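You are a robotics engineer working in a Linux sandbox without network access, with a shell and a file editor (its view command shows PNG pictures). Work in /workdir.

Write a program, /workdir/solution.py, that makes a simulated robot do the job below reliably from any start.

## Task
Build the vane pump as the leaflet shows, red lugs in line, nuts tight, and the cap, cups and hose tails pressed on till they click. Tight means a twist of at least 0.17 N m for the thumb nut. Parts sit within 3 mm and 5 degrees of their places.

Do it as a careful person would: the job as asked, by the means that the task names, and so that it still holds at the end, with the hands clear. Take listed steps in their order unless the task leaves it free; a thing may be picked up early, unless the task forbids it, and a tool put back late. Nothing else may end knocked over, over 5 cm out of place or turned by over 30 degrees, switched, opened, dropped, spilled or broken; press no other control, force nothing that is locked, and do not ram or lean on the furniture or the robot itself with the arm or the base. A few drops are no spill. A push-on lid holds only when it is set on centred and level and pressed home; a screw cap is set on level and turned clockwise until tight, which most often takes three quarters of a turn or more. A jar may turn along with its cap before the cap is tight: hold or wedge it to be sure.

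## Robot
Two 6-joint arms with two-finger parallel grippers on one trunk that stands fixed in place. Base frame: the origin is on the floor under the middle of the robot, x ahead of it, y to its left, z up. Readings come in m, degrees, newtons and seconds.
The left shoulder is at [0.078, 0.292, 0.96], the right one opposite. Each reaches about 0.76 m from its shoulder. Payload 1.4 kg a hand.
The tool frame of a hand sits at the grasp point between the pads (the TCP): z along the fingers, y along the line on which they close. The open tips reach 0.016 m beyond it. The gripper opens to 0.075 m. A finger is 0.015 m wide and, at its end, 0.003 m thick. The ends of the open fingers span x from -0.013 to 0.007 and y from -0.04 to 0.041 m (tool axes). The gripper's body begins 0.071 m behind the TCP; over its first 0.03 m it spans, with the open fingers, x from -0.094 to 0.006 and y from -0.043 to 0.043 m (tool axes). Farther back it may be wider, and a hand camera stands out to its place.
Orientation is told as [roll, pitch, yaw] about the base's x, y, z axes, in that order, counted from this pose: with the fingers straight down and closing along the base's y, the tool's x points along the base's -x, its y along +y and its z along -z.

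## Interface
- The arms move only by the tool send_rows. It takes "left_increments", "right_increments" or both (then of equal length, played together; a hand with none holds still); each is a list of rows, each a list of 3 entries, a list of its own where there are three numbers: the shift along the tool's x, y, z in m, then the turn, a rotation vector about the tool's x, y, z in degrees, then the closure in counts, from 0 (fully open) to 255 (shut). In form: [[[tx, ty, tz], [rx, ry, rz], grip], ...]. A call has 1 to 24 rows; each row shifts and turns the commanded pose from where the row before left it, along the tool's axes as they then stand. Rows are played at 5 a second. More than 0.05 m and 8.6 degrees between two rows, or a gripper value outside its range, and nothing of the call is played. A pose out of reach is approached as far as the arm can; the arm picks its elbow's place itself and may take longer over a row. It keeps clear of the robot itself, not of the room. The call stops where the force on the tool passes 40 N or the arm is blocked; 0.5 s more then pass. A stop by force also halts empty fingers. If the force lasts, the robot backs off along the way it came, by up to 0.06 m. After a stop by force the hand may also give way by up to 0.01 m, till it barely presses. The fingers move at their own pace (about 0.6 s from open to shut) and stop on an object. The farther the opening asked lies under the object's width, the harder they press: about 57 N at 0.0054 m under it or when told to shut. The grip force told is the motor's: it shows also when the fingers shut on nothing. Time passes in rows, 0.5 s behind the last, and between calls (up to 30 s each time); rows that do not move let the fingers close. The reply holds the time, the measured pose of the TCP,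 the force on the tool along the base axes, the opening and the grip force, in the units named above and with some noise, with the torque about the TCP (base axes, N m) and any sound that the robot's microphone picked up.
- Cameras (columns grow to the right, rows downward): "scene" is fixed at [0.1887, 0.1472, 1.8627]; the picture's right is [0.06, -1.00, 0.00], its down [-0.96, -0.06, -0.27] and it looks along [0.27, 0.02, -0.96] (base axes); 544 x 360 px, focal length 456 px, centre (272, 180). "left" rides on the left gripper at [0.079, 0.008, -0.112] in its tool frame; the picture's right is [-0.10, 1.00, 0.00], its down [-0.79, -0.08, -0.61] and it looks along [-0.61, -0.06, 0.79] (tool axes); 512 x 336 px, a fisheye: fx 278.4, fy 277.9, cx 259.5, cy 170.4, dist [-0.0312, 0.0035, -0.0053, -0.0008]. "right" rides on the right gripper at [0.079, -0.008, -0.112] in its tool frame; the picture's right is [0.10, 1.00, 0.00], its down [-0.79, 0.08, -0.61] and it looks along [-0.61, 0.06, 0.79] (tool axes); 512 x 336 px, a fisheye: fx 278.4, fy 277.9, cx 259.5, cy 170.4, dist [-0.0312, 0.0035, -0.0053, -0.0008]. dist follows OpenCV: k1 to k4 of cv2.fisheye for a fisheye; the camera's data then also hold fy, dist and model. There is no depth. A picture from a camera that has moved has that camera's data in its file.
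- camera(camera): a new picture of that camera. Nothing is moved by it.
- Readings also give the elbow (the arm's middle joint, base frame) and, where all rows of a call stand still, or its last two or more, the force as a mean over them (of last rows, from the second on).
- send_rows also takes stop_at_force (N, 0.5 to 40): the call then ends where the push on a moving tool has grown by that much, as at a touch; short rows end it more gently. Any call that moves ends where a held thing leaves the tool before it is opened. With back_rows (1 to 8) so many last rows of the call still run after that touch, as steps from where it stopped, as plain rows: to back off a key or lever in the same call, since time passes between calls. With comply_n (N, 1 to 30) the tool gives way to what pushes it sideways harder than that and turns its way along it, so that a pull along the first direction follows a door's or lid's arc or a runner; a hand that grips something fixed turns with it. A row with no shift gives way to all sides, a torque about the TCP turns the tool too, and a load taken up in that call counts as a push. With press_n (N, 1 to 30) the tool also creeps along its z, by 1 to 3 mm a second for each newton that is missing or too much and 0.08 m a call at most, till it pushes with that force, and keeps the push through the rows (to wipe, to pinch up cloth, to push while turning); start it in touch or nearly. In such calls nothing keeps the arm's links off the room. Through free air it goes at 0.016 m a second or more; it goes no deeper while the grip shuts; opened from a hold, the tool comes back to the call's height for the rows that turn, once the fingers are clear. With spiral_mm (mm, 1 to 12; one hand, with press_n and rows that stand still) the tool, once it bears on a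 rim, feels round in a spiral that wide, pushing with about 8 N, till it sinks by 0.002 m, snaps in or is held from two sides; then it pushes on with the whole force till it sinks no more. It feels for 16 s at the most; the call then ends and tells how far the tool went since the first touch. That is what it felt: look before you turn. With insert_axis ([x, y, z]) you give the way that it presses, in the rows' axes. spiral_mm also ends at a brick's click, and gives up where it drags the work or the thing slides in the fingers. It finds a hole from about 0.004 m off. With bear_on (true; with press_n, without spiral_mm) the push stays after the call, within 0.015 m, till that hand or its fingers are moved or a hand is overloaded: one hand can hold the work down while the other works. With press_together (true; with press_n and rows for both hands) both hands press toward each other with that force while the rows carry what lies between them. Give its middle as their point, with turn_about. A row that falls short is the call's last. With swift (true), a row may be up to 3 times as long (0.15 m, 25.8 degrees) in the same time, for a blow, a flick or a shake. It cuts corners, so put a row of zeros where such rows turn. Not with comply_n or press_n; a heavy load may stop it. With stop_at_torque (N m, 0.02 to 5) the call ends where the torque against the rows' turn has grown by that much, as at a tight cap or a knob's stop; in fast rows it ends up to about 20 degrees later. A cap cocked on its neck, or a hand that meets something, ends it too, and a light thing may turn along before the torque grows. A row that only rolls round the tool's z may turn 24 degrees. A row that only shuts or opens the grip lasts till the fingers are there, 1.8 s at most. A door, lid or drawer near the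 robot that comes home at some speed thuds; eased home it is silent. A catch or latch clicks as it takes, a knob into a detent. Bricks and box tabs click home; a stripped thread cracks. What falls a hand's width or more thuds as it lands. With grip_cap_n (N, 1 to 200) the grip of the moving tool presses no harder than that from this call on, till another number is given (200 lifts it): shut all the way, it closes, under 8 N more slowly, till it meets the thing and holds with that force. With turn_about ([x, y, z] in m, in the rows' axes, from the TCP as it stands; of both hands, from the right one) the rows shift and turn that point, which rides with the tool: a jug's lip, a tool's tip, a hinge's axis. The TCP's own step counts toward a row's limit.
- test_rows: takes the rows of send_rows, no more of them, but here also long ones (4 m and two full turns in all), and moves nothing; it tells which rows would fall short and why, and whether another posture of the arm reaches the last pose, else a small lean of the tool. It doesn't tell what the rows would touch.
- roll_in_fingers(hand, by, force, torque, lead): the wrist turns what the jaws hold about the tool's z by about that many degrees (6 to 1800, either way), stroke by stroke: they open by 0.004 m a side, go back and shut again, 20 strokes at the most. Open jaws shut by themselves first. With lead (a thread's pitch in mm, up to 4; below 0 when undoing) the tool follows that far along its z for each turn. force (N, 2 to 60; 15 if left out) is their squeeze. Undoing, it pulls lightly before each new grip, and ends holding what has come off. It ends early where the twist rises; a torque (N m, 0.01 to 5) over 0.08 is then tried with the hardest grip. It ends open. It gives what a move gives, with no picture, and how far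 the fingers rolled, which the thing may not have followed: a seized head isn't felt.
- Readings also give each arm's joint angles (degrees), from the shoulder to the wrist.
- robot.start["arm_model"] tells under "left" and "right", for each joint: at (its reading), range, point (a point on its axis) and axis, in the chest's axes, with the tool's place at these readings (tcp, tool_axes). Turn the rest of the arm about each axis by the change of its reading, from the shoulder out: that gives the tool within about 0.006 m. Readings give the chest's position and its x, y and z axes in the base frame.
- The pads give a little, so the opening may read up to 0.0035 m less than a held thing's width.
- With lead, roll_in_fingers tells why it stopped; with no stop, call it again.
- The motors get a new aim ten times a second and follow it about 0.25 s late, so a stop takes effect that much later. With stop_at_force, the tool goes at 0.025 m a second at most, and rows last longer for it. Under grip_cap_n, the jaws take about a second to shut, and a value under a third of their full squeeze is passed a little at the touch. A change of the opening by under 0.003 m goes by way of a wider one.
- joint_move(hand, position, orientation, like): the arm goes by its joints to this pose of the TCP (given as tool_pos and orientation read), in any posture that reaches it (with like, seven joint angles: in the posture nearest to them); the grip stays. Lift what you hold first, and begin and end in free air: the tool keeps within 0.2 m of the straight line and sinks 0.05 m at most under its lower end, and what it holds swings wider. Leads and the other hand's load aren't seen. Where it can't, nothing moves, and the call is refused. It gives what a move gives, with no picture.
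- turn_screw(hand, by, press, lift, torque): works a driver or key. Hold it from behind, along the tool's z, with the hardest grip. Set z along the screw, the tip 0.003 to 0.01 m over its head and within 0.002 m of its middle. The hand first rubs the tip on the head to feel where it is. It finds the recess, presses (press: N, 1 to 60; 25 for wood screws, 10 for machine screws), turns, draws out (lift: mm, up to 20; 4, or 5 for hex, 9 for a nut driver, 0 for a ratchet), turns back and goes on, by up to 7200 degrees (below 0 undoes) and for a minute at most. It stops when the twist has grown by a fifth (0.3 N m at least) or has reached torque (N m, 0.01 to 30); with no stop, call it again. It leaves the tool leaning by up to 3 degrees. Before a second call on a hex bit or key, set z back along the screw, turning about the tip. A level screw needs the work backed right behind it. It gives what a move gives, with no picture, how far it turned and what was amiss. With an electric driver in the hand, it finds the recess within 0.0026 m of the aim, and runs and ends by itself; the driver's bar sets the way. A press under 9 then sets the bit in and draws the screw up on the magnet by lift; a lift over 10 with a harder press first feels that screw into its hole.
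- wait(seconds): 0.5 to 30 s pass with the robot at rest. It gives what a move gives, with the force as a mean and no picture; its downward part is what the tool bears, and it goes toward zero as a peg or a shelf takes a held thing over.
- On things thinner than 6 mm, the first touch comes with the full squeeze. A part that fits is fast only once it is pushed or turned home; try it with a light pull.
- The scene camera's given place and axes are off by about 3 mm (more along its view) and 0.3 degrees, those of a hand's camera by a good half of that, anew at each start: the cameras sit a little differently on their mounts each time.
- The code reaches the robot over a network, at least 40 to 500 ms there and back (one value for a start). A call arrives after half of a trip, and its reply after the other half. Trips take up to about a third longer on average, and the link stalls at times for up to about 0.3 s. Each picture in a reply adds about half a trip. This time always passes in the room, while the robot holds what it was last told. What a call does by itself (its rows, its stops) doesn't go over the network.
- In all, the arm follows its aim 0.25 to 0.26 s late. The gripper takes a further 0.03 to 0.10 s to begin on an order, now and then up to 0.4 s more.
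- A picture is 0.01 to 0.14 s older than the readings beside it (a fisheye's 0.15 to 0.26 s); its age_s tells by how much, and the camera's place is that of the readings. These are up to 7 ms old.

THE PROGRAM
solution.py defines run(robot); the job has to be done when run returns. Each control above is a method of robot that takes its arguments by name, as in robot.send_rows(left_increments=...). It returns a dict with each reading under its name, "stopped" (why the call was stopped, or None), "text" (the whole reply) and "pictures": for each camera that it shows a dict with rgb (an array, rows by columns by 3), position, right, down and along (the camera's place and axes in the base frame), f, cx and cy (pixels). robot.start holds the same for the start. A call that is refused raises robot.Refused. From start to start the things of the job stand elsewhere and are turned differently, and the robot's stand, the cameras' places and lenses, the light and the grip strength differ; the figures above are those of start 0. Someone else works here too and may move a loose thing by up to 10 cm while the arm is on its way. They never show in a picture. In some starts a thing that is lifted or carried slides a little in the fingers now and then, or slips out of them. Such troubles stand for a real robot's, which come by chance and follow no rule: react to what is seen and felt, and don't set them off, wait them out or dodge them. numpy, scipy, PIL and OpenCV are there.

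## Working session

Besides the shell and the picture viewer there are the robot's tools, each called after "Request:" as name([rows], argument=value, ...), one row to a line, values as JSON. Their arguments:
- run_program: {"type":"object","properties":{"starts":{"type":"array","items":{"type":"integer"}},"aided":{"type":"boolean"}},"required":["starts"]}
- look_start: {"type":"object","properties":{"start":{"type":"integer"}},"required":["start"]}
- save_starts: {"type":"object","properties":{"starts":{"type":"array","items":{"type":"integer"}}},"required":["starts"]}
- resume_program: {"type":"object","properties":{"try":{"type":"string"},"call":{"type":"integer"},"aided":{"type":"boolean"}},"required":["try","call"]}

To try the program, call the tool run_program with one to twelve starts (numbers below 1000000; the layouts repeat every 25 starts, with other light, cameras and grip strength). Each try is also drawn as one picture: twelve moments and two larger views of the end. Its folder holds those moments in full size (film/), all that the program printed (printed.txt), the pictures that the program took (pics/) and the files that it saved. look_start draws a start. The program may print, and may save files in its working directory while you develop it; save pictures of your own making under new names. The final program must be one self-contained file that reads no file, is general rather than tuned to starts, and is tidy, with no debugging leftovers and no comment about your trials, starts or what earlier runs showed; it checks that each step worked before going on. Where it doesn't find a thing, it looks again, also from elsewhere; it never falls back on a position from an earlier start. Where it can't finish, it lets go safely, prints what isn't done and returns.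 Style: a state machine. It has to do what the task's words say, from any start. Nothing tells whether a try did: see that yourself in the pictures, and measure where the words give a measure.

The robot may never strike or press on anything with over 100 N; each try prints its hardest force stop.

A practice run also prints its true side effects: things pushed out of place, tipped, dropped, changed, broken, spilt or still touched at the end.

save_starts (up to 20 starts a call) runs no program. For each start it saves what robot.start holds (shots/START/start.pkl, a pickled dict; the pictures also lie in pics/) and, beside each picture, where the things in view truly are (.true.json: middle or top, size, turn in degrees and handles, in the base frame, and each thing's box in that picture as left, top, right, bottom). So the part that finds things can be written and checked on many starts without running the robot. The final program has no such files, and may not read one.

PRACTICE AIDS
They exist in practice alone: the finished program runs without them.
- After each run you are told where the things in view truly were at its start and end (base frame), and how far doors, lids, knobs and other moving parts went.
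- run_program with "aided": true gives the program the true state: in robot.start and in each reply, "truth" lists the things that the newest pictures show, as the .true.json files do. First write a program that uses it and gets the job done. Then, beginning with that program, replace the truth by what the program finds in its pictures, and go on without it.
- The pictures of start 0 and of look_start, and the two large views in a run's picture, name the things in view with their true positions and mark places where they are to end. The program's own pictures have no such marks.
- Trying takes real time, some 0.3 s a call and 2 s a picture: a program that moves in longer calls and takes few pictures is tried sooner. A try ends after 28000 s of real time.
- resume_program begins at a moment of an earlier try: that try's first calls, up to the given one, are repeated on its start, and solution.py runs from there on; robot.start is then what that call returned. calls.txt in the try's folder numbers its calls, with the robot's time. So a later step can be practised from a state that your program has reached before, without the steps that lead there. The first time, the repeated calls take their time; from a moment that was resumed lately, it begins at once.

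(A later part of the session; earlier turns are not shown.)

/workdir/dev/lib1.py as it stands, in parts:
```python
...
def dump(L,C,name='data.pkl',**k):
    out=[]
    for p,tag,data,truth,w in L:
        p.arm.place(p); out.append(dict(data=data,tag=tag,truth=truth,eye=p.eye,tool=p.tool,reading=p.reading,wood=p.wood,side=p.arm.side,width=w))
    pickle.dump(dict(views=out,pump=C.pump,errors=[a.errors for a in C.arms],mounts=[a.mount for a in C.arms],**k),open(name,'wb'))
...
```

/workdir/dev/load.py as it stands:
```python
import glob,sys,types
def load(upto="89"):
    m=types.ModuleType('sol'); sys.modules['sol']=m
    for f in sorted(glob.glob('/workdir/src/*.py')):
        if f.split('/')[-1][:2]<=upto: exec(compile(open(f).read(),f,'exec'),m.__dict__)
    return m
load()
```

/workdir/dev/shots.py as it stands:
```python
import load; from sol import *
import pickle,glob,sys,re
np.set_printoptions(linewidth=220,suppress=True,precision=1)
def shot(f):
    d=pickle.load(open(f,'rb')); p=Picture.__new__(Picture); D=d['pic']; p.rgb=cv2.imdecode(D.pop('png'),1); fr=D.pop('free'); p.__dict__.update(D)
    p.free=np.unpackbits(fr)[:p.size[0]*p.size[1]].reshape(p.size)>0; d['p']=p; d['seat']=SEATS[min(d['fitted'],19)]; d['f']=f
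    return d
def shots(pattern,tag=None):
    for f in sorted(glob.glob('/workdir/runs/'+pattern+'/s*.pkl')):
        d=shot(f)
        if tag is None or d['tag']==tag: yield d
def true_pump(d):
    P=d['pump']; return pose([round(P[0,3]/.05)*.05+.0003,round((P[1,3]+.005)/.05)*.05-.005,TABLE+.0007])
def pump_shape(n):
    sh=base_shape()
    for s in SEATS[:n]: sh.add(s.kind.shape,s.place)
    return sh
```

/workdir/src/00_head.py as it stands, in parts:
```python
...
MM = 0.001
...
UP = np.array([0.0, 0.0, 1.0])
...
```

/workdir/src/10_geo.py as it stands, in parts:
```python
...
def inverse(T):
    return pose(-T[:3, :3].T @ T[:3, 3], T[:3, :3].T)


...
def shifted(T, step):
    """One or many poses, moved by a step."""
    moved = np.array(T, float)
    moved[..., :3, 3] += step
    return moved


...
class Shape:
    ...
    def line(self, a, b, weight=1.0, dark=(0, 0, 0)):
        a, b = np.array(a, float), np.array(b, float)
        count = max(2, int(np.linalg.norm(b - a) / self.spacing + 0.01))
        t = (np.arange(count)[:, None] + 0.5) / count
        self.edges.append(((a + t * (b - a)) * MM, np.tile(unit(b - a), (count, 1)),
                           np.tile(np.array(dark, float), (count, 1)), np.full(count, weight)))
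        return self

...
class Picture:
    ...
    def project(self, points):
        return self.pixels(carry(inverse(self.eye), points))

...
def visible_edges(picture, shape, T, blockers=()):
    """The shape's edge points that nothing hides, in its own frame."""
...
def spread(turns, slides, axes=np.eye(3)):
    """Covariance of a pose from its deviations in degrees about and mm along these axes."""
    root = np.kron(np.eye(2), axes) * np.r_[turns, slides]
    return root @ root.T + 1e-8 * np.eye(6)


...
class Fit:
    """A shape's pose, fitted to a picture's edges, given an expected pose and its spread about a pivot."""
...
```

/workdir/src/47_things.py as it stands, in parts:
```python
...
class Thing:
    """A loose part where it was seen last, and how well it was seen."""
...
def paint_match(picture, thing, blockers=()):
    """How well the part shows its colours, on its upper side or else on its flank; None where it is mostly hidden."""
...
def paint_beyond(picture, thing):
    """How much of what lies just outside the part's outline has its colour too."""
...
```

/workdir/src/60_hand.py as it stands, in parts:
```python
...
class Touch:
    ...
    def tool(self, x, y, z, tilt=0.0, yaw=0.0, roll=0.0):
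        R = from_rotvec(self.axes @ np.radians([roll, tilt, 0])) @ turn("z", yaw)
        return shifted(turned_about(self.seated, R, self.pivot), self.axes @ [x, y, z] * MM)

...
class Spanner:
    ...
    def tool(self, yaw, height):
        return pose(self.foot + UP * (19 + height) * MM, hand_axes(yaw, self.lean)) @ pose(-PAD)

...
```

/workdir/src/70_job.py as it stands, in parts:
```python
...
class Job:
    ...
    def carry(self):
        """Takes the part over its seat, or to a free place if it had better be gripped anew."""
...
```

```bash
cd /workdir/dev; cat > g10.py <<'EOF'
from shots import *
import collections
cases=[]; prev=None
for d in shots('04[15]_*'):
    if d['tag']=='held': prev=d
    elif d['tag']=='over' and prev is not None:
        if not ('33' in d['f'][-12:-8] and int(d['f'][-7:-4])>36): cases.append((prev,d))
        prev=None
    else: prev=None
def masked(p,shape,T,r=2):
    q=copy.copy(p); m=np.zeros(p.size,np.uint8); pts,runs,_,_=visible_edges(p,shape,T)
    for a,b in zip(p.project(carry(T,pts-runs*1.2*MM)),p.project(carry(T,pts+runs*1.2*MM))): cv2.line(m,tuple(np.round(a).astype(int)),tuple(np.round(b).astype(int)),1,r)
    q.free=p.free&(m==0); return q
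out=[]
for h,d in cases:
    k=d['seat'].kind; p=d['p']; place=inverse(h['p'].tool)@h['poses'][0]; true=p.tool@place; pivot=carry(p.tool,PAD); axes=p.tool[:3,:3]; yaw=2 if k.period else .5
    q=masked(p,pump_shape(d['fitted']),d['poses'][1]); row=dict(f=d['f'][-16:-4],k=k.name)
    for real in (0,4,8):
        e=shifted(true,UP*real*MM)
        F=[Fit(q,k.shape,e,spread([.5,.8,yaw],[1,.4,1],axes),pivot)]+[Fit(q,k.shape,shifted(e,-UP*s*MM),spread([.7,4,yaw],[1.5,.4,1.5],axes),pivot,reach=6) for s in range(0,16,3)]
        row[real]=[(f.support,f.seen,paint_match(p,Thing(k,f.pose)) or 0,paint_beyond(p,Thing(k,f.pose)),(carry(f.pose,k.middle)-carry(true,k.middle))/MM) for f in F]
    out.append(row)
pickle.dump(out,open('../v/slid.pkl','wb')); print(len(out))
EOF
time python g10.py; cat > g11.py <<'EOF'
import pickle,numpy as np,collections
np.set_printoptions(linewidth=220,suppress=True,precision=1)
R=pickle.load(open('../v/slid.pkl','rb'))
def old(F):
    b=max(F[1:],key=lambda f:f[0]); return b if b[0]>max(F[0][0]+.12,.45) else F[0]
def mk(base,margin,least,by=0):
    def g(F):
        ev=lambda f:(f[0]*(1-by*f[3])-base)*f[1]
        b=max(F[1:],key=ev); return b if ev(b)>max(ev(F[0]),0)+margin*np.sqrt(b[1]) and b[0]>max(least,F[0][0]+.1) else F[0]
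    return g
for name,g in [('old',old)]+[((b,m,l,y),mk(b,m,l,y)) for b in (.3,.45) for m in (.5,1) for l in (.5,.6) for y in (0,1)]:
    print(name,*['real%d bad %d'%(r,sum(np.linalg.norm(g(x[r])[4])>3 for x in R)) for r in (0,4,8)],[x['f'][5:]+x['k'][-4:] for x in R if np.linalg.norm(g(x[0])[4])>3][:7])
g=mk(.3,1,.5); print(collections.Counter(x['k'] for x in R),collections.Counter(x['k'] for x in R if np.linalg.norm(g(x[8])[4])>3),collections.Counter(x['k'] for x in R if np.linalg.norm(g(x[4])[4])>3))
EOF
python g11.py
```

```text
190
old real0 bad 3 real4 bad 62 real8 bad 55 ['13/s095 cup', 't3/s094 cup', 't8/s049 nut']
(0.3, 0.5, 0.5, 0) real0 bad 4 real4 bad 61 real8 bad 49 ['13/s095 cup', 't3/s094 cup', 't8/s049 nut', '31/s029vane']
(0.3, 0.5, 0.5, 1) real0 bad 3 real4 bad 82 real8 bad 79 ['13/s095 cup', 't3/s094 cup', 't8/s049 nut']
(0.3, 0.5, 0.6, 0) real0 bad 4 real4 bad 67 real8 bad 59 ['13/s095 cup', 't3/s094 cup', 't8/s049 nut', '31/s029vane']
(0.3, 0.5, 0.6, 1) real0 bad 3 real4 bad 84 real8 bad 83 ['13/s095 cup', 't3/s094 cup', 't8/s049 nut']
(0.3, 1, 0.5, 0) real0 bad 3 real4 bad 72 real8 bad 56 ['13/s095 cup', 't3/s094 cup', 't8/s049 nut']
(0.3, 1, 0.5, 1) real0 bad 3 real4 bad 86 real8 bad 83 ['13/s095 cup', 't3/s094 cup', 't8/s049 nut']
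(0.3, 1, 0.6, 0) real0 bad 3 real4 bad 76 real8 bad 64 ['13/s095 cup', 't3/s094 cup', 't8/s049 nut']
(0.3, 1, 0.6, 1) real0 bad 3 real4 bad 87 real8 bad 86 ['13/s095 cup', 't3/s094 cup', 't8/s049 nut']
(0.45, 0.5, 0.5, 0) real0 bad 4 real4 bad 64 real8 bad 50 ['13/s095 cup', 't3/s094 cup', 't8/s049 nut', '31/s029vane']
(0.45, 0.5, 0.5, 1) real0 bad 3 real4 bad 88 real8 bad 86 ['13/s095 cup', 't3/s094 cup', 't8/s049 nut']
(0.45, 0.5, 0.6, 0) real0 bad 4 real4 bad 67 real8 bad 58 ['13/s095 cup', 't3/s094 cup', 't8/s049 nut', '31/s029vane']
(0.45, 0.5, 0.6, 1) real0 bad 3 real4 bad 89 real8 bad 88 ['13/s095 cup', 't3/s094 cup', 't8/s049 nut']
(0.45, 1, 0.5, 0) real0 bad 3 real4 bad 79 real8 bad 63 ['13/s095 cup', 't3/s094 cup', 't8/s049 nut']
(0.45, 1, 0.5, 1) real0 bad 3 real4 bad 92 real8 bad 92 ['13/s095 cup', 't3/s094 cup', 't8/s049 nut']
(0.45, 1, 0.6, 0) real0 bad 3 real4 bad 81 real8 bad 68 ['13/s095 cup', 't3/s094 cup', 't8/s049 nut']
(0.45, 1, 0.6, 1) real0 bad 3 real4 bad 93 real8 bad 94 ['13/s095 cup', 't3/s094 cup', 't8/s049 nut']
Counter({'carbon vane': 53, 'thumb nut': 35, 'dowel pin': 32, 'slotted rotor': 14, 'cylinder ring': 14, 'end plate': 11, 'ball bearing': 11, 'felt filter': 8, 'filter cup': 4, 'bearing cap': 3, 'blue hose tail': 3, 'red hose tail': 2}) Counter({'carbon vane': 37, 'dowel pin': 13, 'filter cup': 3, 'thumb nut': 2, 'red hose tail': 1}) Counter({'carbon vane': 47, 'dowel pin': 16, 'filter cup': 4, 'thumb nut': 2, 'bearing cap': 2, 'red hose tail': 1})
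real	1m6.919s
user	1m5.964s
sys	0m0.455s
```

```bash
cd /workdir && wc -l src/*.py
```

```text
    20 src/00_head.py
   421 src/10_geo.py
   363 src/20_arm.py
   179 src/30_parts.py
    37 src/35_seats.py
    96 src/40_cal.py
    69 src/45_find.py
   238 src/47_things.py
   245 src/50_plan.py
   313 src/60_hand.py
   359 src/70_job.py
    45 src/90_dbg.py
  2385 total
```

```bash
cd /workdir && cat src/00*.py src/10*.py src/20_arm.py
```

```text
"""Builds the vane pump of the leaflet with two arms, guided by the hand cameras."""
import collections
import copy
import enum
import functools
import itertools
import math
import re

import cv2
import numpy as np
from scipy.spatial.transform import Rotation

MM = 0.001
TABLE = 0.74
UP = np.array([0.0, 0.0, 1.0])


def dbg(*words, **options):  # dbg
    print(*words, **options)  # dbg


# ---------------------------------------------------------------- poses

def turn(axis, degrees):
    """Rotation matrix about a named axis."""
    c, s = math.cos(math.radians(degrees)), math.sin(math.radians(degrees))
    i, j = {"x": (1, 2), "y": (2, 0), "z": (0, 1)}[axis]
    R = np.eye(3)
    R[i, i], R[i, j], R[j, i], R[j, j] = c, -s, s, c
    return R


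def from_rotvec(radians):
    return cv2.Rodrigues(np.asarray(radians, float))[0]


def to_rotvec(R):
    sine = np.array([R[2, 1] - R[1, 2], R[0, 2] - R[2, 0], R[1, 0] - R[0, 1]]) / 2
    size, cosine = math.hypot(*sine), (R[0, 0] + R[1, 1] + R[2, 2] - 1) / 2
    if cosine < -0.9:
        return Rotation.from_matrix(R).as_rotvec()
    return sine * math.atan2(size, cosine) / max(size, 1e-15)


def pose(position=(0, 0, 0), R=None):
    T = np.eye(4)
    T[:3, 3] = position
    if R is not None:
        T[:3, :3] = R
    return T


def inverse(T):
    return pose(-T[:3, :3].T @ T[:3, 3], T[:3, :3].T)


def carry(T, points):
    return np.asarray(points, float) @ T[:3, :3].T + T[:3, 3]


def shifted(T, step):
    """One or many poses, moved by a step."""
    moved = np.array(T, float)
    moved[..., :3, 3] += step
    return moved


def turned_about(T, R, point):
    return pose(point + R @ (T[:3, 3] - point), R @ T[:3, :3])


def unit(v):
    return v / np.maximum(np.linalg.norm(v, axis=-1, keepdims=True), 1e-12)


def wrap(degrees, period=360.0):
    return (degrees + period / 2) % period - period / 2


def heading(v):
    return math.degrees(math.atan2(v[1], v[0]))


def flat(degrees):
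    """Level unit vector with this heading."""
    return turn("z", degrees)[:, 0]


def angle_between(a, b):
    return math.degrees(math.acos(np.clip(unit(a) @ unit(b), -1, 1)))


def swing(a, b):
    """Smallest rotation that takes direction a to direction b."""
    return from_rotvec(unit(np.cross(a, b)) * math.radians(angle_between(a, b)))


# ---------------------------------------------------------------- shapes

class Shape:
    """Upright cylinders and prisms, given in mm, with sample points along their edges."""

    def __init__(self, spacing=2.0):
        self.spacing = spacing
        self.rounds, self.prisms, self.edges = [], [], []

    def circle(self, x, y, r, z, weight=1.0, dark=0):
        """dark: 1 where the inside is the darker side, -1 where the outside is."""
        count = max(10, int(2 * math.pi * round(r) / self.spacing))
        a = np.arange(count) * 2 * math.pi / count
        out = np.stack([np.cos(a), np.sin(a), 0 * a], 1)
        self.edges.append(((out * r + [x, y, z]) * MM, np.cross(UP, out), -out * dark, np.full(count, weight)))
        return self

    def line(self, a, b, weight=1.0, dark=(0, 0, 0)):
        a, b = np.array(a, float), np.array(b, float)
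        count = max(2, int(np.linalg.norm(b - a) / self.spacing + 0.01))
        t = (np.arange(count)[:, None] + 0.5) / count
        self.edges.append(((a + t * (b - a)) * MM, np.tile(unit(b - a), (count, 1)),
                           np.tile(np.array(dark, float), (count, 1)), np.full(count, weight)))
        return self

    def outline(self, corners, z, weight=1.0, dark=0):
        """corners run anticlockwise."""
        for a, b in zip(corners, corners[1:] + corners[:1]):
            inward = unit(np.array([a[1] - b[1], b[0] - a[0], 0.0]))
            self.line((*a, z), (*b, z), weight, inward * dark)
        return self

    def cylinder(self, x, y, r, z0, z1, top=1.0, side=1.0, foot=1.0, bore=None):
        """top, side and foot weigh its edges; bore is (x, y, r) of a hole that one can see through."""
        self.rounds.append((x * MM, y * MM, r * MM, z0 * MM, z1 * MM, side, bore and [v * MM for v in bore]))
        for z, weight in ((z1, top), (z0, foot)):
            if weight:
                self.circle(x, y, r, z, weight)
        return self

    def prism(self, corners, z0, z1, top=1.0, side=1.0, foot=1.0):
        self.prisms.append((np.array(corners, float) * MM, z0 * MM, z1 * MM))
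        for z, weight in ((z1, top), (z0, foot)):
            if weight:
                self.outline(corners, z, weight)
        for corner in corners if side else ():
            self.line((*corner, z0), (*corner, z1), side)
        return self

    def add(self, other, T):
        """Joins another shape that stands upright at T."""
        def moved(*plan):
            return carry(T, [*plan, 0])[:2]

        z, R = T[2, 3], T[:3, :3]
        self.rounds += [(*moved(x, y), r, z0 + z, z1 + z, side, bore and [*moved(*bore[:2]), bore[2]])
                        for x, y, r, z0, z1, side, bore in other.rounds]
        self.prisms += [(np.array([moved(*c) for c in corners]), z0 + z, z1 + z) for corners, z0, z1 in other.prisms]
        self.edges += [(carry(T, points), runs @ R.T, dark @ R.T, weights) for points, runs, dark, weights in other.edges]
        return self

    def samples(self, eye):
        """Edge points, their directions, darker sides and weights, with the outlines seen from eye."""
        edges = list(self.edges)
        for x, y, r, z0, z1, weight, _ in self.rounds:
            if not weight:
                continue
            distance = math.hypot(eye[0] - x, eye[1] - y)
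            count = max(1, int((z1 - z0) / (self.spacing * MM) + 0.01))
            z = z0 + (np.arange(count) + 0.5) / count * (z1 - z0)
            for sign in (-1, 1):
                a = math.atan2(eye[1] - y, eye[0] - x) + sign * math.acos(min(1.0, r / max(distance, 1e-9)))
                points = np.stack([0 * z + x + r * math.cos(a), 0 * z + y + r * math.sin(a), z], 1)
                edges.append((points, np.tile(UP, (count, 1)), np.zeros((count, 3)), np.full(count, weight)))
        return [np.concatenate(column) for column in zip(*edges)]

    def pieces(self):
        """Corner points of convex pieces that make up the solids."""
        rim = np.array([flat(a)[:2] for a in range(0, 361, 15)])
        plans = list(self.prisms)
        for x, y, r, z0, z1, _, bore in self.rounds:
            outer = rim * r + [x, y]
            if bore:
                inner = rim * bore[2] + bore[:2]
                plans += [(np.r_[outer[k:k + 2], inner[k:k + 2]], z0, z1) for k in range(len(rim) - 1)]
            else:
                plans.append((outer, z0, z1))
        for corners, z0, z1 in plans:
            yield np.c_[np.tile(corners, (2, 1)), np.repeat([z0, z1], len(corners))]

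    def spans(self, start, step, grow):
        """For each solid, the range of t in which start + t * step is inside it."""
        step = np.where(np.abs(step) < 1e-9, 1e-9, step)

        def between(z0, z1):
            a, b = (z0 - grow - start[:, 2]) / step[:, 2], (z1 + grow - start[:, 2]) / step[:, 2]
            return np.minimum(a, b), np.maximum(a, b)

        def within(x, y, r):
            ox, oy = start[:, 0] - x, start[:, 1] - y
            a = step[:, 0] ** 2 + step[:, 1] ** 2
            b = (ox * step[:, 0] + oy * step[:, 1]) / a
            square = b * b - (ox * ox + oy * oy - r * r) / a
            root = np.where(square > 0, np.sqrt(np.abs(square)), -1e6)
            return -b - root, -b + root

        for x, y, r, z0, z1, _, bore in self.rounds:
            (a, b), (c, d) = between(z0, z1), within(x, y, r + grow)
            enter, leave = np.maximum(a, c), np.minimum(b, d)
            if bore:
                c, d = within(bore[0], bore[1], bore[2] - grow)
                yield enter, np.minimum(leave, c)
                yield np.maximum(enter, d), leave
            else:
                yield enter, leave
        for corners, z0, z1 in self.prisms:
            enter, leave = between(z0, z1)
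            for a, b in zip(corners, np.roll(corners, -1, 0)):
                out = unit(np.array([b[1] - a[1], a[0] - b[0]]))
                rate = step[:, :2] @ out
                t = (grow - (start[:, :2] - a) @ out) / np.where(np.abs(rate) < 1e-12, 1e-12, rate)
                enter = np.where(rate < 0, np.maximum(enter, t), enter)
                leave = np.where(rate < 0, leave, np.minimum(leave, t))
            yield enter, leave

    def upper_side(self, T):
        """Some points well inside the outline on what faces up when the shape lies at T, in its own frame."""
        corners = carry(T, np.concatenate(list(self.pieces())))
        axes = [np.arange(a, b, MM) for a, b in zip(corners.min(0), corners.max(0))]
        start = carry(inverse(T), np.stack(np.meshgrid(axes[0], axes[1], [corners[:, 2].max()]), -1).reshape(-1, 3))
        down = np.tile(-T[2, :3], (len(start), 1))
        depth = np.min([np.where(a < b, a, np.inf) for a, b in self.spans(start, down, -1.2 * MM)], 0)
        hit = np.random.default_rng(0).permutation(np.flatnonzero(np.isfinite(depth)))[:80]
        return start[hit] + down[hit] * (depth[hit, None] - 1.2 * MM)

    def hides(self, points, eye, grow=-0.1 * MM, skip=0.0):
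        """Which points lie behind this shape as seen from eye, leaving out the first skip metres."""
        step = eye - points
        first = skip / np.linalg.norm(step, axis=1)
        hidden = np.zeros(len(points), bool)
        for enter, leave in self.spans(points, step, grow):
            hidden |= np.maximum(enter, first) < np.minimum(leave, 1)
        return hidden


def rectangle(x0, x1, y0, y1):
    return [(x0, y0), (x1, y0), (x1, y1), (x0, y1)]


# ---------------------------------------------------------------- pictures

class Picture:
    """A camera's picture; eye is the camera's pose (right, down, along) as best known."""

    def __init__(self, data):
        self.rgb = np.ascontiguousarray(data["rgb"])
        self.size = self.rgb.shape[:2]
        self.focal = np.array([data["f"], data.get("fy", data["f"])])
        self.centre = np.array([data["cx"], data["cy"]]) - 0.5
        self.dist = np.asarray(data["dist"], float) if data.get("model") == "fisheye" else None
        axes = np.stack([data["right"], data["down"], data["along"]], 1)
        self.eye = pose(data["position"], Rotation.from_matrix(axes).as_matrix())
        lit = cv2.morphologyEx((self.rgb.max(2) > 2).astype(np.uint8), cv2.MORPH_CLOSE, np.ones((9, 9)))
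        self.free = cv2.erode(lit, np.ones((7, 7)), borderValue=0) > 0
        self.wood = np.zeros(3, np.float32)

    def tones(self):
        smooth = cv2.GaussianBlur(self.rgb.astype(np.float32), (0, 0), 0.6)
        return smooth @ np.float32([[0.3, 1, -1], [0.5, 0, 2], [0.2, -1, -1]])

    def hues_of(self, rgb):
        """How much bluer, greener and brighter than the bench's wood these colours are, as logarithms."""
        return np.log(np.asarray(rgb, np.float32) + 8) @ np.float32([[-1, -0.5, 0], [0, 1, 1], [1, -0.5, 0]]) - self.wood

    def bent(self, angle):
        return angle * (1 + sum(k * angle ** (2 * i + 2) for i, k in enumerate(self.dist)))

    def pixels(self, local):
        """Pixels of points given in the camera's axes."""
        if self.dist is None:
            return self.centre + self.focal * local[..., :2] / np.maximum(local[..., 2:], 1e-6)
        r = np.maximum(np.hypot(local[..., 0], local[..., 1]), 1e-12)
        angle = np.arctan2(r, local[..., 2])
        radius = self.bent(np.minimum(angle, 1.3)) + np.maximum(angle - 1.3, 0)
        return self.centre + self.focal * local[..., :2] * (radius / r)[..., None]

    def project(self, points):
        return self.pixels(carry(inverse(self.eye), points))

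    def rays(self, pixels):
        """Directions of sight through these pixels, in the base frame."""
        xy = (np.asarray(pixels, float) - self.centre) / self.focal
        r = np.maximum(np.linalg.norm(xy, axis=-1, keepdims=True), 1e-9)
        angle = np.arctan(r) if self.dist is None else r.copy()
        for _ in range(0 if self.dist is None else 8):
            angle += r - self.bent(angle)
        return np.concatenate([xy / r * np.sin(angle), np.cos(angle)], -1) @ self.eye[:3, :3].T

    def on_level(self, pixels, z):
        rays = self.rays(pixels)
        return self.eye[:3, 3] + rays * (z - self.eye[2, 3]) / np.minimum(rays[..., 2:], -1e-3)

    def shows(self, pixels):
        x, y = np.round(pixels[..., 0]).astype(int), np.round(pixels[..., 1]).astype(int)
        inside = (x >= 0) & (y >= 0) & (x < self.size[1]) & (y < self.size[0])
        return inside & self.free[np.clip(y, 0, self.size[0] - 1), np.clip(x, 0, self.size[1] - 1)]

    def hide(self, points, margin):
        """Leaves the convex outline of these points out of all measuring."""
        hull = cv2.convexHull(np.clip(np.round(self.project(points)), -2000, 2000).astype(np.int32))
        mask = cv2.fillConvexPoly(np.zeros(self.size, np.uint8), hull, 1)
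        cv2.polylines(mask, [hull], True, 1, 2 * margin + 1)
        self.free = self.free & (mask == 0)

    def edges(self, corner, size):
        """How clearly an edge runs through each pixel of a window, for eight directions of its normal."""
        pixels = np.stack(np.meshgrid(*(c + np.arange(n) for c, n in zip(corner, size))), -1)
        field, shown = edge_field(read(self.tones, pixels), 0.04), self.shows(pixels)
        return [np.where(shown, np.clip(field @ np.float32([math.cos(a), math.sin(a)]), 0, 1) ** 3, np.float32(0.15))
                for a in np.arange(8) * math.pi / 4]


def edge_field(tones, faint):
    """Each pixel's edge as a vector of length up to one, at twice the angle of its normal."""
    gx, gy = (cv2.Sobel(tones, -1, *d) / 8 / (tones[..., :1] + 30) for d in ((1, 0), (0, 1)))
    xx, xy, yy = (gx * gx).sum(2), (gx * gy).sum(2), (gy * gy).sum(2)
    return np.stack([xx - yy, 2 * xy], -1) / (xx + yy + faint ** 2)[..., None]


def read(image, pixels):
    """Values of an image between its pixels; pixels is an array of rows of (x, y)."""
    return cv2.remap(image, np.ascontiguousarray(pixels, np.float32), None, cv2.INTER_CUBIC,
                     borderMode=cv2.BORDER_REPLICATE)


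# ---------------------------------------------------------------- fitting shapes to edges

def edge_offsets(picture, pixels, normals, dark, reach):
    """Colour steps across each edge point: their offsets in pixels and their strengths."""
    s = np.arange(-reach - 1, reach + 1.01, 0.5)
    along = normals[:, ::-1] * [-1, 1]
    line = pixels[:, None] + s[:, None] * normals[:, None]
    tones = sum(read(picture.tones, line + k * along[:, None]) for k in (-1, 0, 1)) / 3
    slope = tones[:, 2:] - tones[:, :-2]
    strength = np.where(slope[..., 0] * dark[:, None] > 0, 0, np.linalg.norm(slope, axis=2))
    a, b, c = strength[:, :-2], strength[:, 1:-1], strength[:, 2:]
    peak = (b >= a) & (b > c)
< truncated lines 347-504 >
...):
    slopes = np.radians([q[1], q[1] + q[2] - ELBOW_BEND, q[1] + q[2] + q[3]])
    loads = np.cumsum((np.sin(slopes) * [0.8, 0.5, 0.27])[::-1])[::-1]
    T = tool_pose(side, q + flaws[:6] + np.r_[0, flaws[6:9] * loads, 0, 0])
    links = turn("z", -SIGN[side] * q[0]) @ [flaws[15:18] @ np.sin(slopes), flaws[18], flaws[15:18] @ np.cos(slopes)]
    T = shifted(T, foot_shift(side, flaws) + (links + T[:3, 2] * flaws[14]) * MM)
    return turned_about(T, turn("x", flaws[12]) @ turn("y", flaws[13]), arm_axis(side))


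def strain_for(side, q, push):
    """How far the soft joints must be aimed beyond q for the tool to exert this torque and force."""
    T = tool_pose(side, q)
    rates = np.array([twist_between(T, tool_pose(side, q + step), T[:3, 3]) for step in 0.01 * np.eye(6)]) / 0.01
    return np.degrees(rates @ (push * np.repeat([1, math.degrees(MM)], 3)) / STIFFNESS)


def downward(newtons):
    return np.multiply.outer(newtons, [0, 0, 0, 0, 0, -1.0])


def joint_room(q):
    """Degrees left to the nearest joint limit."""
    return np.minimum(q - LOWEST, HIGHEST - q).min(-1)


def hand_axes(yaw, lean):
    """Tool axes with level closing line, the fingers leaning toward the heading yaw."""
    return turn("z", yaw) @ turn("y", -lean) @ FINGERS_DOWN


def grip_for(width):
    return 255 * (1 - width / 75)


def nominal_mount(side):
    angles = [-37.77, 0, 90 + 5.6 * SIGN[side]]
    return pose([0.0788, 0.00782 * SIGN[side], -0.1132], Rotation.from_euler("xyz", angles, degrees=True).as_matrix())


# The finger's corners as the hand camera sees them, in mm: x, distance from the inner face, z.
FINGER_TIP, FINGER_KINK, FINGER_SHOULDER = (7.53, 1.7, 11.27), (7.9, 6.2, -15.4), (8.08, 21.41, -52.13)
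FINGER_BACK = (-6.43, 0, 16.38), (-45.76, 0, -42.97)


def finger_end(x):
    """How far the fingers reach beyond the TCP at this x, in mm; their slanted ends lie level at a lean of 20 degrees."""
    return 14.05 - 0.367 * x


def finger_points(corners, sign, width):
    return (np.array(corners, float) + [0, width / 2, 0]) * [1, sign, 1]


def finger_outline(width):
    """Edges of both fingers that stand out against the bench."""
    shape = Shape(2.5)
    for sign in (1, -1):
        tip, kink, shoulder, a, b = finger_points([FINGER_TIP, FINGER_KINK, FINGER_SHOULDER, *FINGER_BACK], sign, width)
        for start, end, inward in ((tip, kink, -sign), (kink, shoulder, -sign), (a, b, sign)):
            shape.line(start + 0.1 * (end - start), start + 0.9 * (end - start), dark=(0, inward, 0))
        shape.line(tip - [0, 0.8 * sign, 0], tip - [0, 0.2 * sign, 0], 2.0, (0, 0, -1))
    return shape


def gripper_outlines(side, width):
    """Convex pieces of the gripper that cover part of its camera's picture, in mm."""
    for sign in (1, -1):
        yield finger_points([FINGER_TIP, FINGER_KINK, (8, 0, 11), (8, 0, -15), FINGER_BACK[0], (-27, 0, -15)], sign, width)
        yield finger_points([FINGER_KINK, FINGER_SHOULDER, (8, 0, -15), (-27, 0, -15), (6, 24, -64), (6, 0, -66),
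                             (-62, 0, -66), (-30, 24, -70)], sign, width)
    for y in range(-42, 42, 14):
        yield np.array([(x, y + step, z) for x in (6, -90) for step in (0, 14) for z in (-74.5, -110)])
    for y in (-20, -1, 18):
        yield np.array([(x, (width / 2 - y - step) * SIGN[side], z)
                        for x in (6, -8) for step in (0, 19) for z in (-64, -76)])


# ---------------------------------------------------------------- one arm

class Interrupted(Exception):
    """A move was stopped by an unexpected touch or by the loss of what the hand held."""


class Arm:
    """Moves one arm by its true poses and takes its pictures."""

    LAG = np.array([0.17, 0.6, 0.38, 0.22, 0.24, 0.2])
    SLIGHT = np.array([0.06, 0.15, 0.15, 0.2, 0.2, 0.3])
    USUAL_SAG = np.array([0, 0, -0.2, 0, 0, 0])

    def __init__(self, robot, side):
        self.robot, self.side = robot, side
        self.errors = USUAL_FLAWS
        self.mount = self.first_mount = nominal_mount(side)
        self.grip, self.wood = 0, np.zeros(3, np.float32)
        self.sag = self.strain = self.USUAL_SAG
        self.weight, self.load_point, self.clicked, self.touched = 0.0, np.zeros(3), False, False
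        self.note(robot.start)
        self.aim = self.reading

    def note(self, reply):
        self.reply, self.stopped = reply, reply["stopped"]
        R = Rotation.from_euler("xyz", reply[self.side + "_orientation"], degrees=True).as_matrix()
        self.reading = pose(reply[self.side + "_tool_pos"], R @ FINGERS_DOWN)
        self.force = np.array(reply.get(self.side + "_mean force", reply[self.side + "_wrist_force"]))
        self.torque = np.array(reply[self.side + "_wrist_torque"])
        self.width = reply[self.side + "_gripper_width"] / MM
        self.squeeze = reply[self.side + "_grasp_force"]
        self.listen(reply)

    def listen(self, reply):
        for sound in re.findall("snap|click|pop", " ".join(re.findall("(?m)^heard.*", reply["text"]))):
            self.clicked = sound != "pop"
        return reply

    def true_pose(self, reading, errors=None):
        q = joint_angles(self.side, reading)
        return flawed_pose(self.side, q, self.errors if errors is None else errors)

    @property
    def pose(self):
        return self.true_pose(self.reading)

    @property
    def joints(self):
        return joint_angles(self.side, self.reading)

    def rough_joints(self, T):
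        """About what the joints must read for the tool to lie truly at one or many poses."""
        moved = shifted(T, -foot_shift(self.side, self.errors) - T[..., :3, 2] * self.errors[14] * MM)
        return joint_angles(self.side, moved) - self.errors[:6] - [0, 0.3, 0.6, 0, 0, 0]

    def joints_for(self, T):
        wanted = q = self.rough_joints(T)
        for _ in range(2):
            q = q + wanted - self.rough_joints(flawed_pose(self.side, q, self.errors))
        return q

    def picture(self):
        picture = Picture(self.listen(self.robot.camera(camera=self.side))["pictures"][self.side])
        picture.reading = picture.eye @ inverse(nominal_mount(self.side))
        picture.arm = self
        self.place(picture)
        for piece in gripper_outlines(self.side, self.width):
            picture.hide(carry(picture.tool, piece * MM), 3)
        return picture

    def place(self, picture):
        picture.tool = self.true_pose(picture.reading)
        picture.eye, picture.wood = picture.tool @ self.mount, self.wood

    def find_mount(self, data):
        """Fits the camera's place on the hand to the open fingers in its picture."""
        picture, shape = Picture(data), finger_outline(self.width)
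        picture.eye = self.mount
        loose = spread([0.15] * 3, [0.9, 0.9, 2.2], self.mount[:3, :3])
        start = best_shifts(picture, shape, np.eye(4), 8)[0][1]
        fit = Fit(picture, shape, np.eye(4), loose, self.mount[:3, 3], start, reach=8)
        fit = Fit(picture, shape, np.eye(4), loose, self.mount[:3, 3], fit.pose, reach=4)
        if fit.support > 0.6:
            self.mount = self.first_mount = inverse(fit.pose) @ self.mount
        return fit

    def play(self, aims, grip=None, **options):
        """Sends the commanded pose through these poses; ends early at a stop."""
        self.grip = self.grip if grip is None else int(np.clip(round(grip), 0, 255))
        steps, last = [], self.aim
        for aim in aims:
            twist = twist_between(last, aim, last[:3, 3])
            count = max(1, math.ceil(max(np.linalg.norm(twist[:3]) / 8.4, np.linalg.norm(twist[3:]) / 49)))
            steps += [twisted(last, twist * (k + 1) / count, last[:3, 3]) for k in range(count)]
            last = aim
        for first in range(0, len(steps), 24):
            chain = [self.aim] + steps[first:first + 24]
            moves = [inverse(a) @ b for a, b in zip(chain, chain[1:])]
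            rows = [[m[:3, 3].round(7).tolist(), np.degrees(to_rotvec(m[:3, :3])).round(5).tolist(), self.grip]
                    for m in moves]
            self.note(self.robot.send_rows(**{self.side + "_increments": rows}, **options))
            self.aim = chain[-1]
            if self.stopped or "out of reach" in self.reply["text"]:
                dbg("   !!", [line[:150] for line in self.reply["text"].splitlines() if not line.startswith(("left", "right", "chest", "time"))])
                self.anchor(self.aim_for(self.joints, np.zeros(6)))
                return False
        return True

    def anchor(self, aim=None):
        """Sets the commanded pose outright, for it is lost at a stop and creeps while the hand works in touch."""
        self.aim, stopped = self.aim if aim is None else aim, self.stopped
        angles = Rotation.from_matrix(self.aim[:3, :3] @ FINGERS_DOWN).as_euler("xyz", degrees=True)
        try:
            self.note(self.robot.joint_move(hand=self.side, position=self.aim[:3, 3].tolist(), orientation=angles.tolist(),
                                            like=list(self.reply[self.side + "_joint angles"])))
        except self.robot.Refused:
            dbg("   !! anchor refused")
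            if aim is not None:
                self.aim = self.reading
        self.stopped = stopped

    def aim_for(self, q, push, lead=0.0):
        """The pose to command for the joints to read q while the tool bears its load and exerts this push."""
        T = tool_pose(self.side, q)
        push = push + np.r_[np.cross(T[:3, :3] @ self.load_point, UP), UP] * self.weight
        self.strain = self.sag + (strain_for(self.side, q, push) if push.any() else 0)
        return tool_pose(self.side, np.clip(q + lead + self.strain, *COMMANDABLE))

    def reach(self, path, rest=3, grip=None, pushes=None, grip_first=False, **options):
        """Follows joint angles as they shall read, leading each joint by its friction.

        In touch with something, pushes gives the torque and force that the tool shall exert, in all rows or each."""
        held, aims, free = self.joints, [self.aim] * grip_first, pushes is None
        lead = np.clip(joint_angles(self.side, self.aim) - self.strain - held, -self.LAG, self.LAG)
        for q, push in zip(path, np.broadcast_to(np.zeros(6) if free else pushes, (len(path), 6))):
            moving = np.abs(q - held) > self.SLIGHT
            lead, held = np.where(moving, np.sign(q - held) * self.LAG, lead), np.where(moving, q, held)
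            aims.append(self.aim_for(q, push, lead))
        done = self.play(aims + aims[-1:] * rest, grip, **options)
        self.touched |= not free
        if free and self.stopped:
            raise Interrupted(self.stopped)
        if done and free and rest >= 2:
            self.sag = np.clip(self.sag + (path[-1] - self.joints) * [0, 0.3, 0.3, 0.3, 0.2, 0], -2, 2)
        return done

    def line(self, T, pace=20.0):
        """Joint angles along the straight way to T, pace mm a row at the most."""
        start = self.pose
        twist = twist_between(start, T, start[:3, 3])
        count = max(1, math.ceil(max(np.linalg.norm(twist[:3]) * 3, np.linalg.norm(twist[3:])) / pace))
        return [self.joints_for(twisted(start, twist * (k + 1) / count, start[:3, 3])) for k in range(count)]

    def move(self, T, pace=20.0, **options):
        return self.reach(self.line(T, pace), **options)

    def miss(self, T):
        """How far the tool lies from T, in mm."""
        return (self.pose - T)[:3, 3] / MM

    def settle(self, T, tolerance, tries=3):
        """Goes straight to T and corrects until the tool lies within so many mm of it."""
        beyond = np.zeros(3)
        for _ in range(tries):
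            self.move(shifted(T, beyond), 10, rest=2)
            dbg("     settle", self.miss(T))
            if np.linalg.norm(self.miss(T)) < tolerance:
                return True
            beyond -= 0.3 * np.clip(self.miss(T), -4, 4) * MM
        return False

    def rise(self, height, **options):
        """Goes up by so many mm, as straight as the joints allow."""
        start, z = self.joints, self.reading[2, 3]
        return self.reach([self.raised(start, z + h * MM) for h in np.linspace(0, height, math.ceil(height / 10) + 1)[1:]],
                          **options)

    def ease(self):
        """Takes all strain off the joints, so that the tool stays where it is."""
        return self.play([self.aim_for(self.joints, np.zeros(6))])

    def open_to(self, width, **options):
        return self.play([self.aim], grip_for(width), **options)

    def raised(self, q, height):
        """The posture with the TCP at least this high, as nearly over its place as the joints allow."""
        T = tool_pose(self.side, q)
        if T[2, 3] >= height:
            return q
        return np.clip(joint_angles(self.side, shifted(T, UP * (height - T[2, 3]))), LOWEST, HIGHEST)

    def climb(self, q, height):
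        z = tool_pose(self.side, q)[2, 3]
        return [self.raised(q, h) for h in np.linspace(z, height, math.ceil(max(height - z, 0) / 0.02) + 1)]

    def travel(self, T, relief=None, load=np.zeros((0, 3)), **options):
        """Goes up, across and down to T, high enough for the hand and the points of its load to clear the relief."""
        if self.touched:
            self.touched = False
            self.anchor()
        start, end = self.joints, self.joints_for(T)
        count = math.ceil(max(np.abs(end - start).max() / 6, math.dist(self.pose[:3, 3], T[:3, 3]) / 0.035, 1))
        across, heights = np.linspace(start, end, count + 1), np.full(count + 1, CRUISE)
        if relief:
            poses = np.array([flawed_pose(self.side, q, self.errors) for q in np.linspace(start, end, 4 * count + 1)])
            points = np.r_[hand_points(self.side, round(max(self.width, options.get("opening", 0)))), load]
            lowest = (poses[:, 2, :3] @ points.T).min(1) + poses[:, 2, 3]
            depths = np.maximum(relief.depths(poses, points)[-1], (TABLE - lowest) / MM + TALLEST_PART)
            needed = np.pad(poses[:, 2, 3] + (depths + 15) * MM + self.reading[2, 3] - self.pose[2, 3], 4, "edge")
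            needed = np.array([needed[4 * k:4 * k + 9].max() for k in range(count + 1)])
            heights = np.minimum(np.maximum.accumulate(needed), np.maximum.accumulate(needed[::-1])[::-1])
        self.sag = self.sag + (self.USUAL_SAG - self.sag) * min(count / 12, 0.6)
        ascent = self.climb(start, heights[0])[1:]
        if "opening" in options:
            if ascent:
                self.reach(ascent, 0)
            ascent, options["grip"] = [], grip_for(options.pop("opening"))
        path = [self.raised(q, height) for q, height in zip(across[1:-1], heights[1:])]
        return self.reach(ascent + path + self.climb(end, heights[-1])[::-1], **options)

    def park(self, relief=None):
        place = pose([0.27, 0.37 * SIGN[self.side], 1.0], hand_axes(10 * SIGN[self.side], 10))
        if np.linalg.norm(self.miss(place)) > 30:
            self.travel(place, relief, rest=0, opening=0)
```

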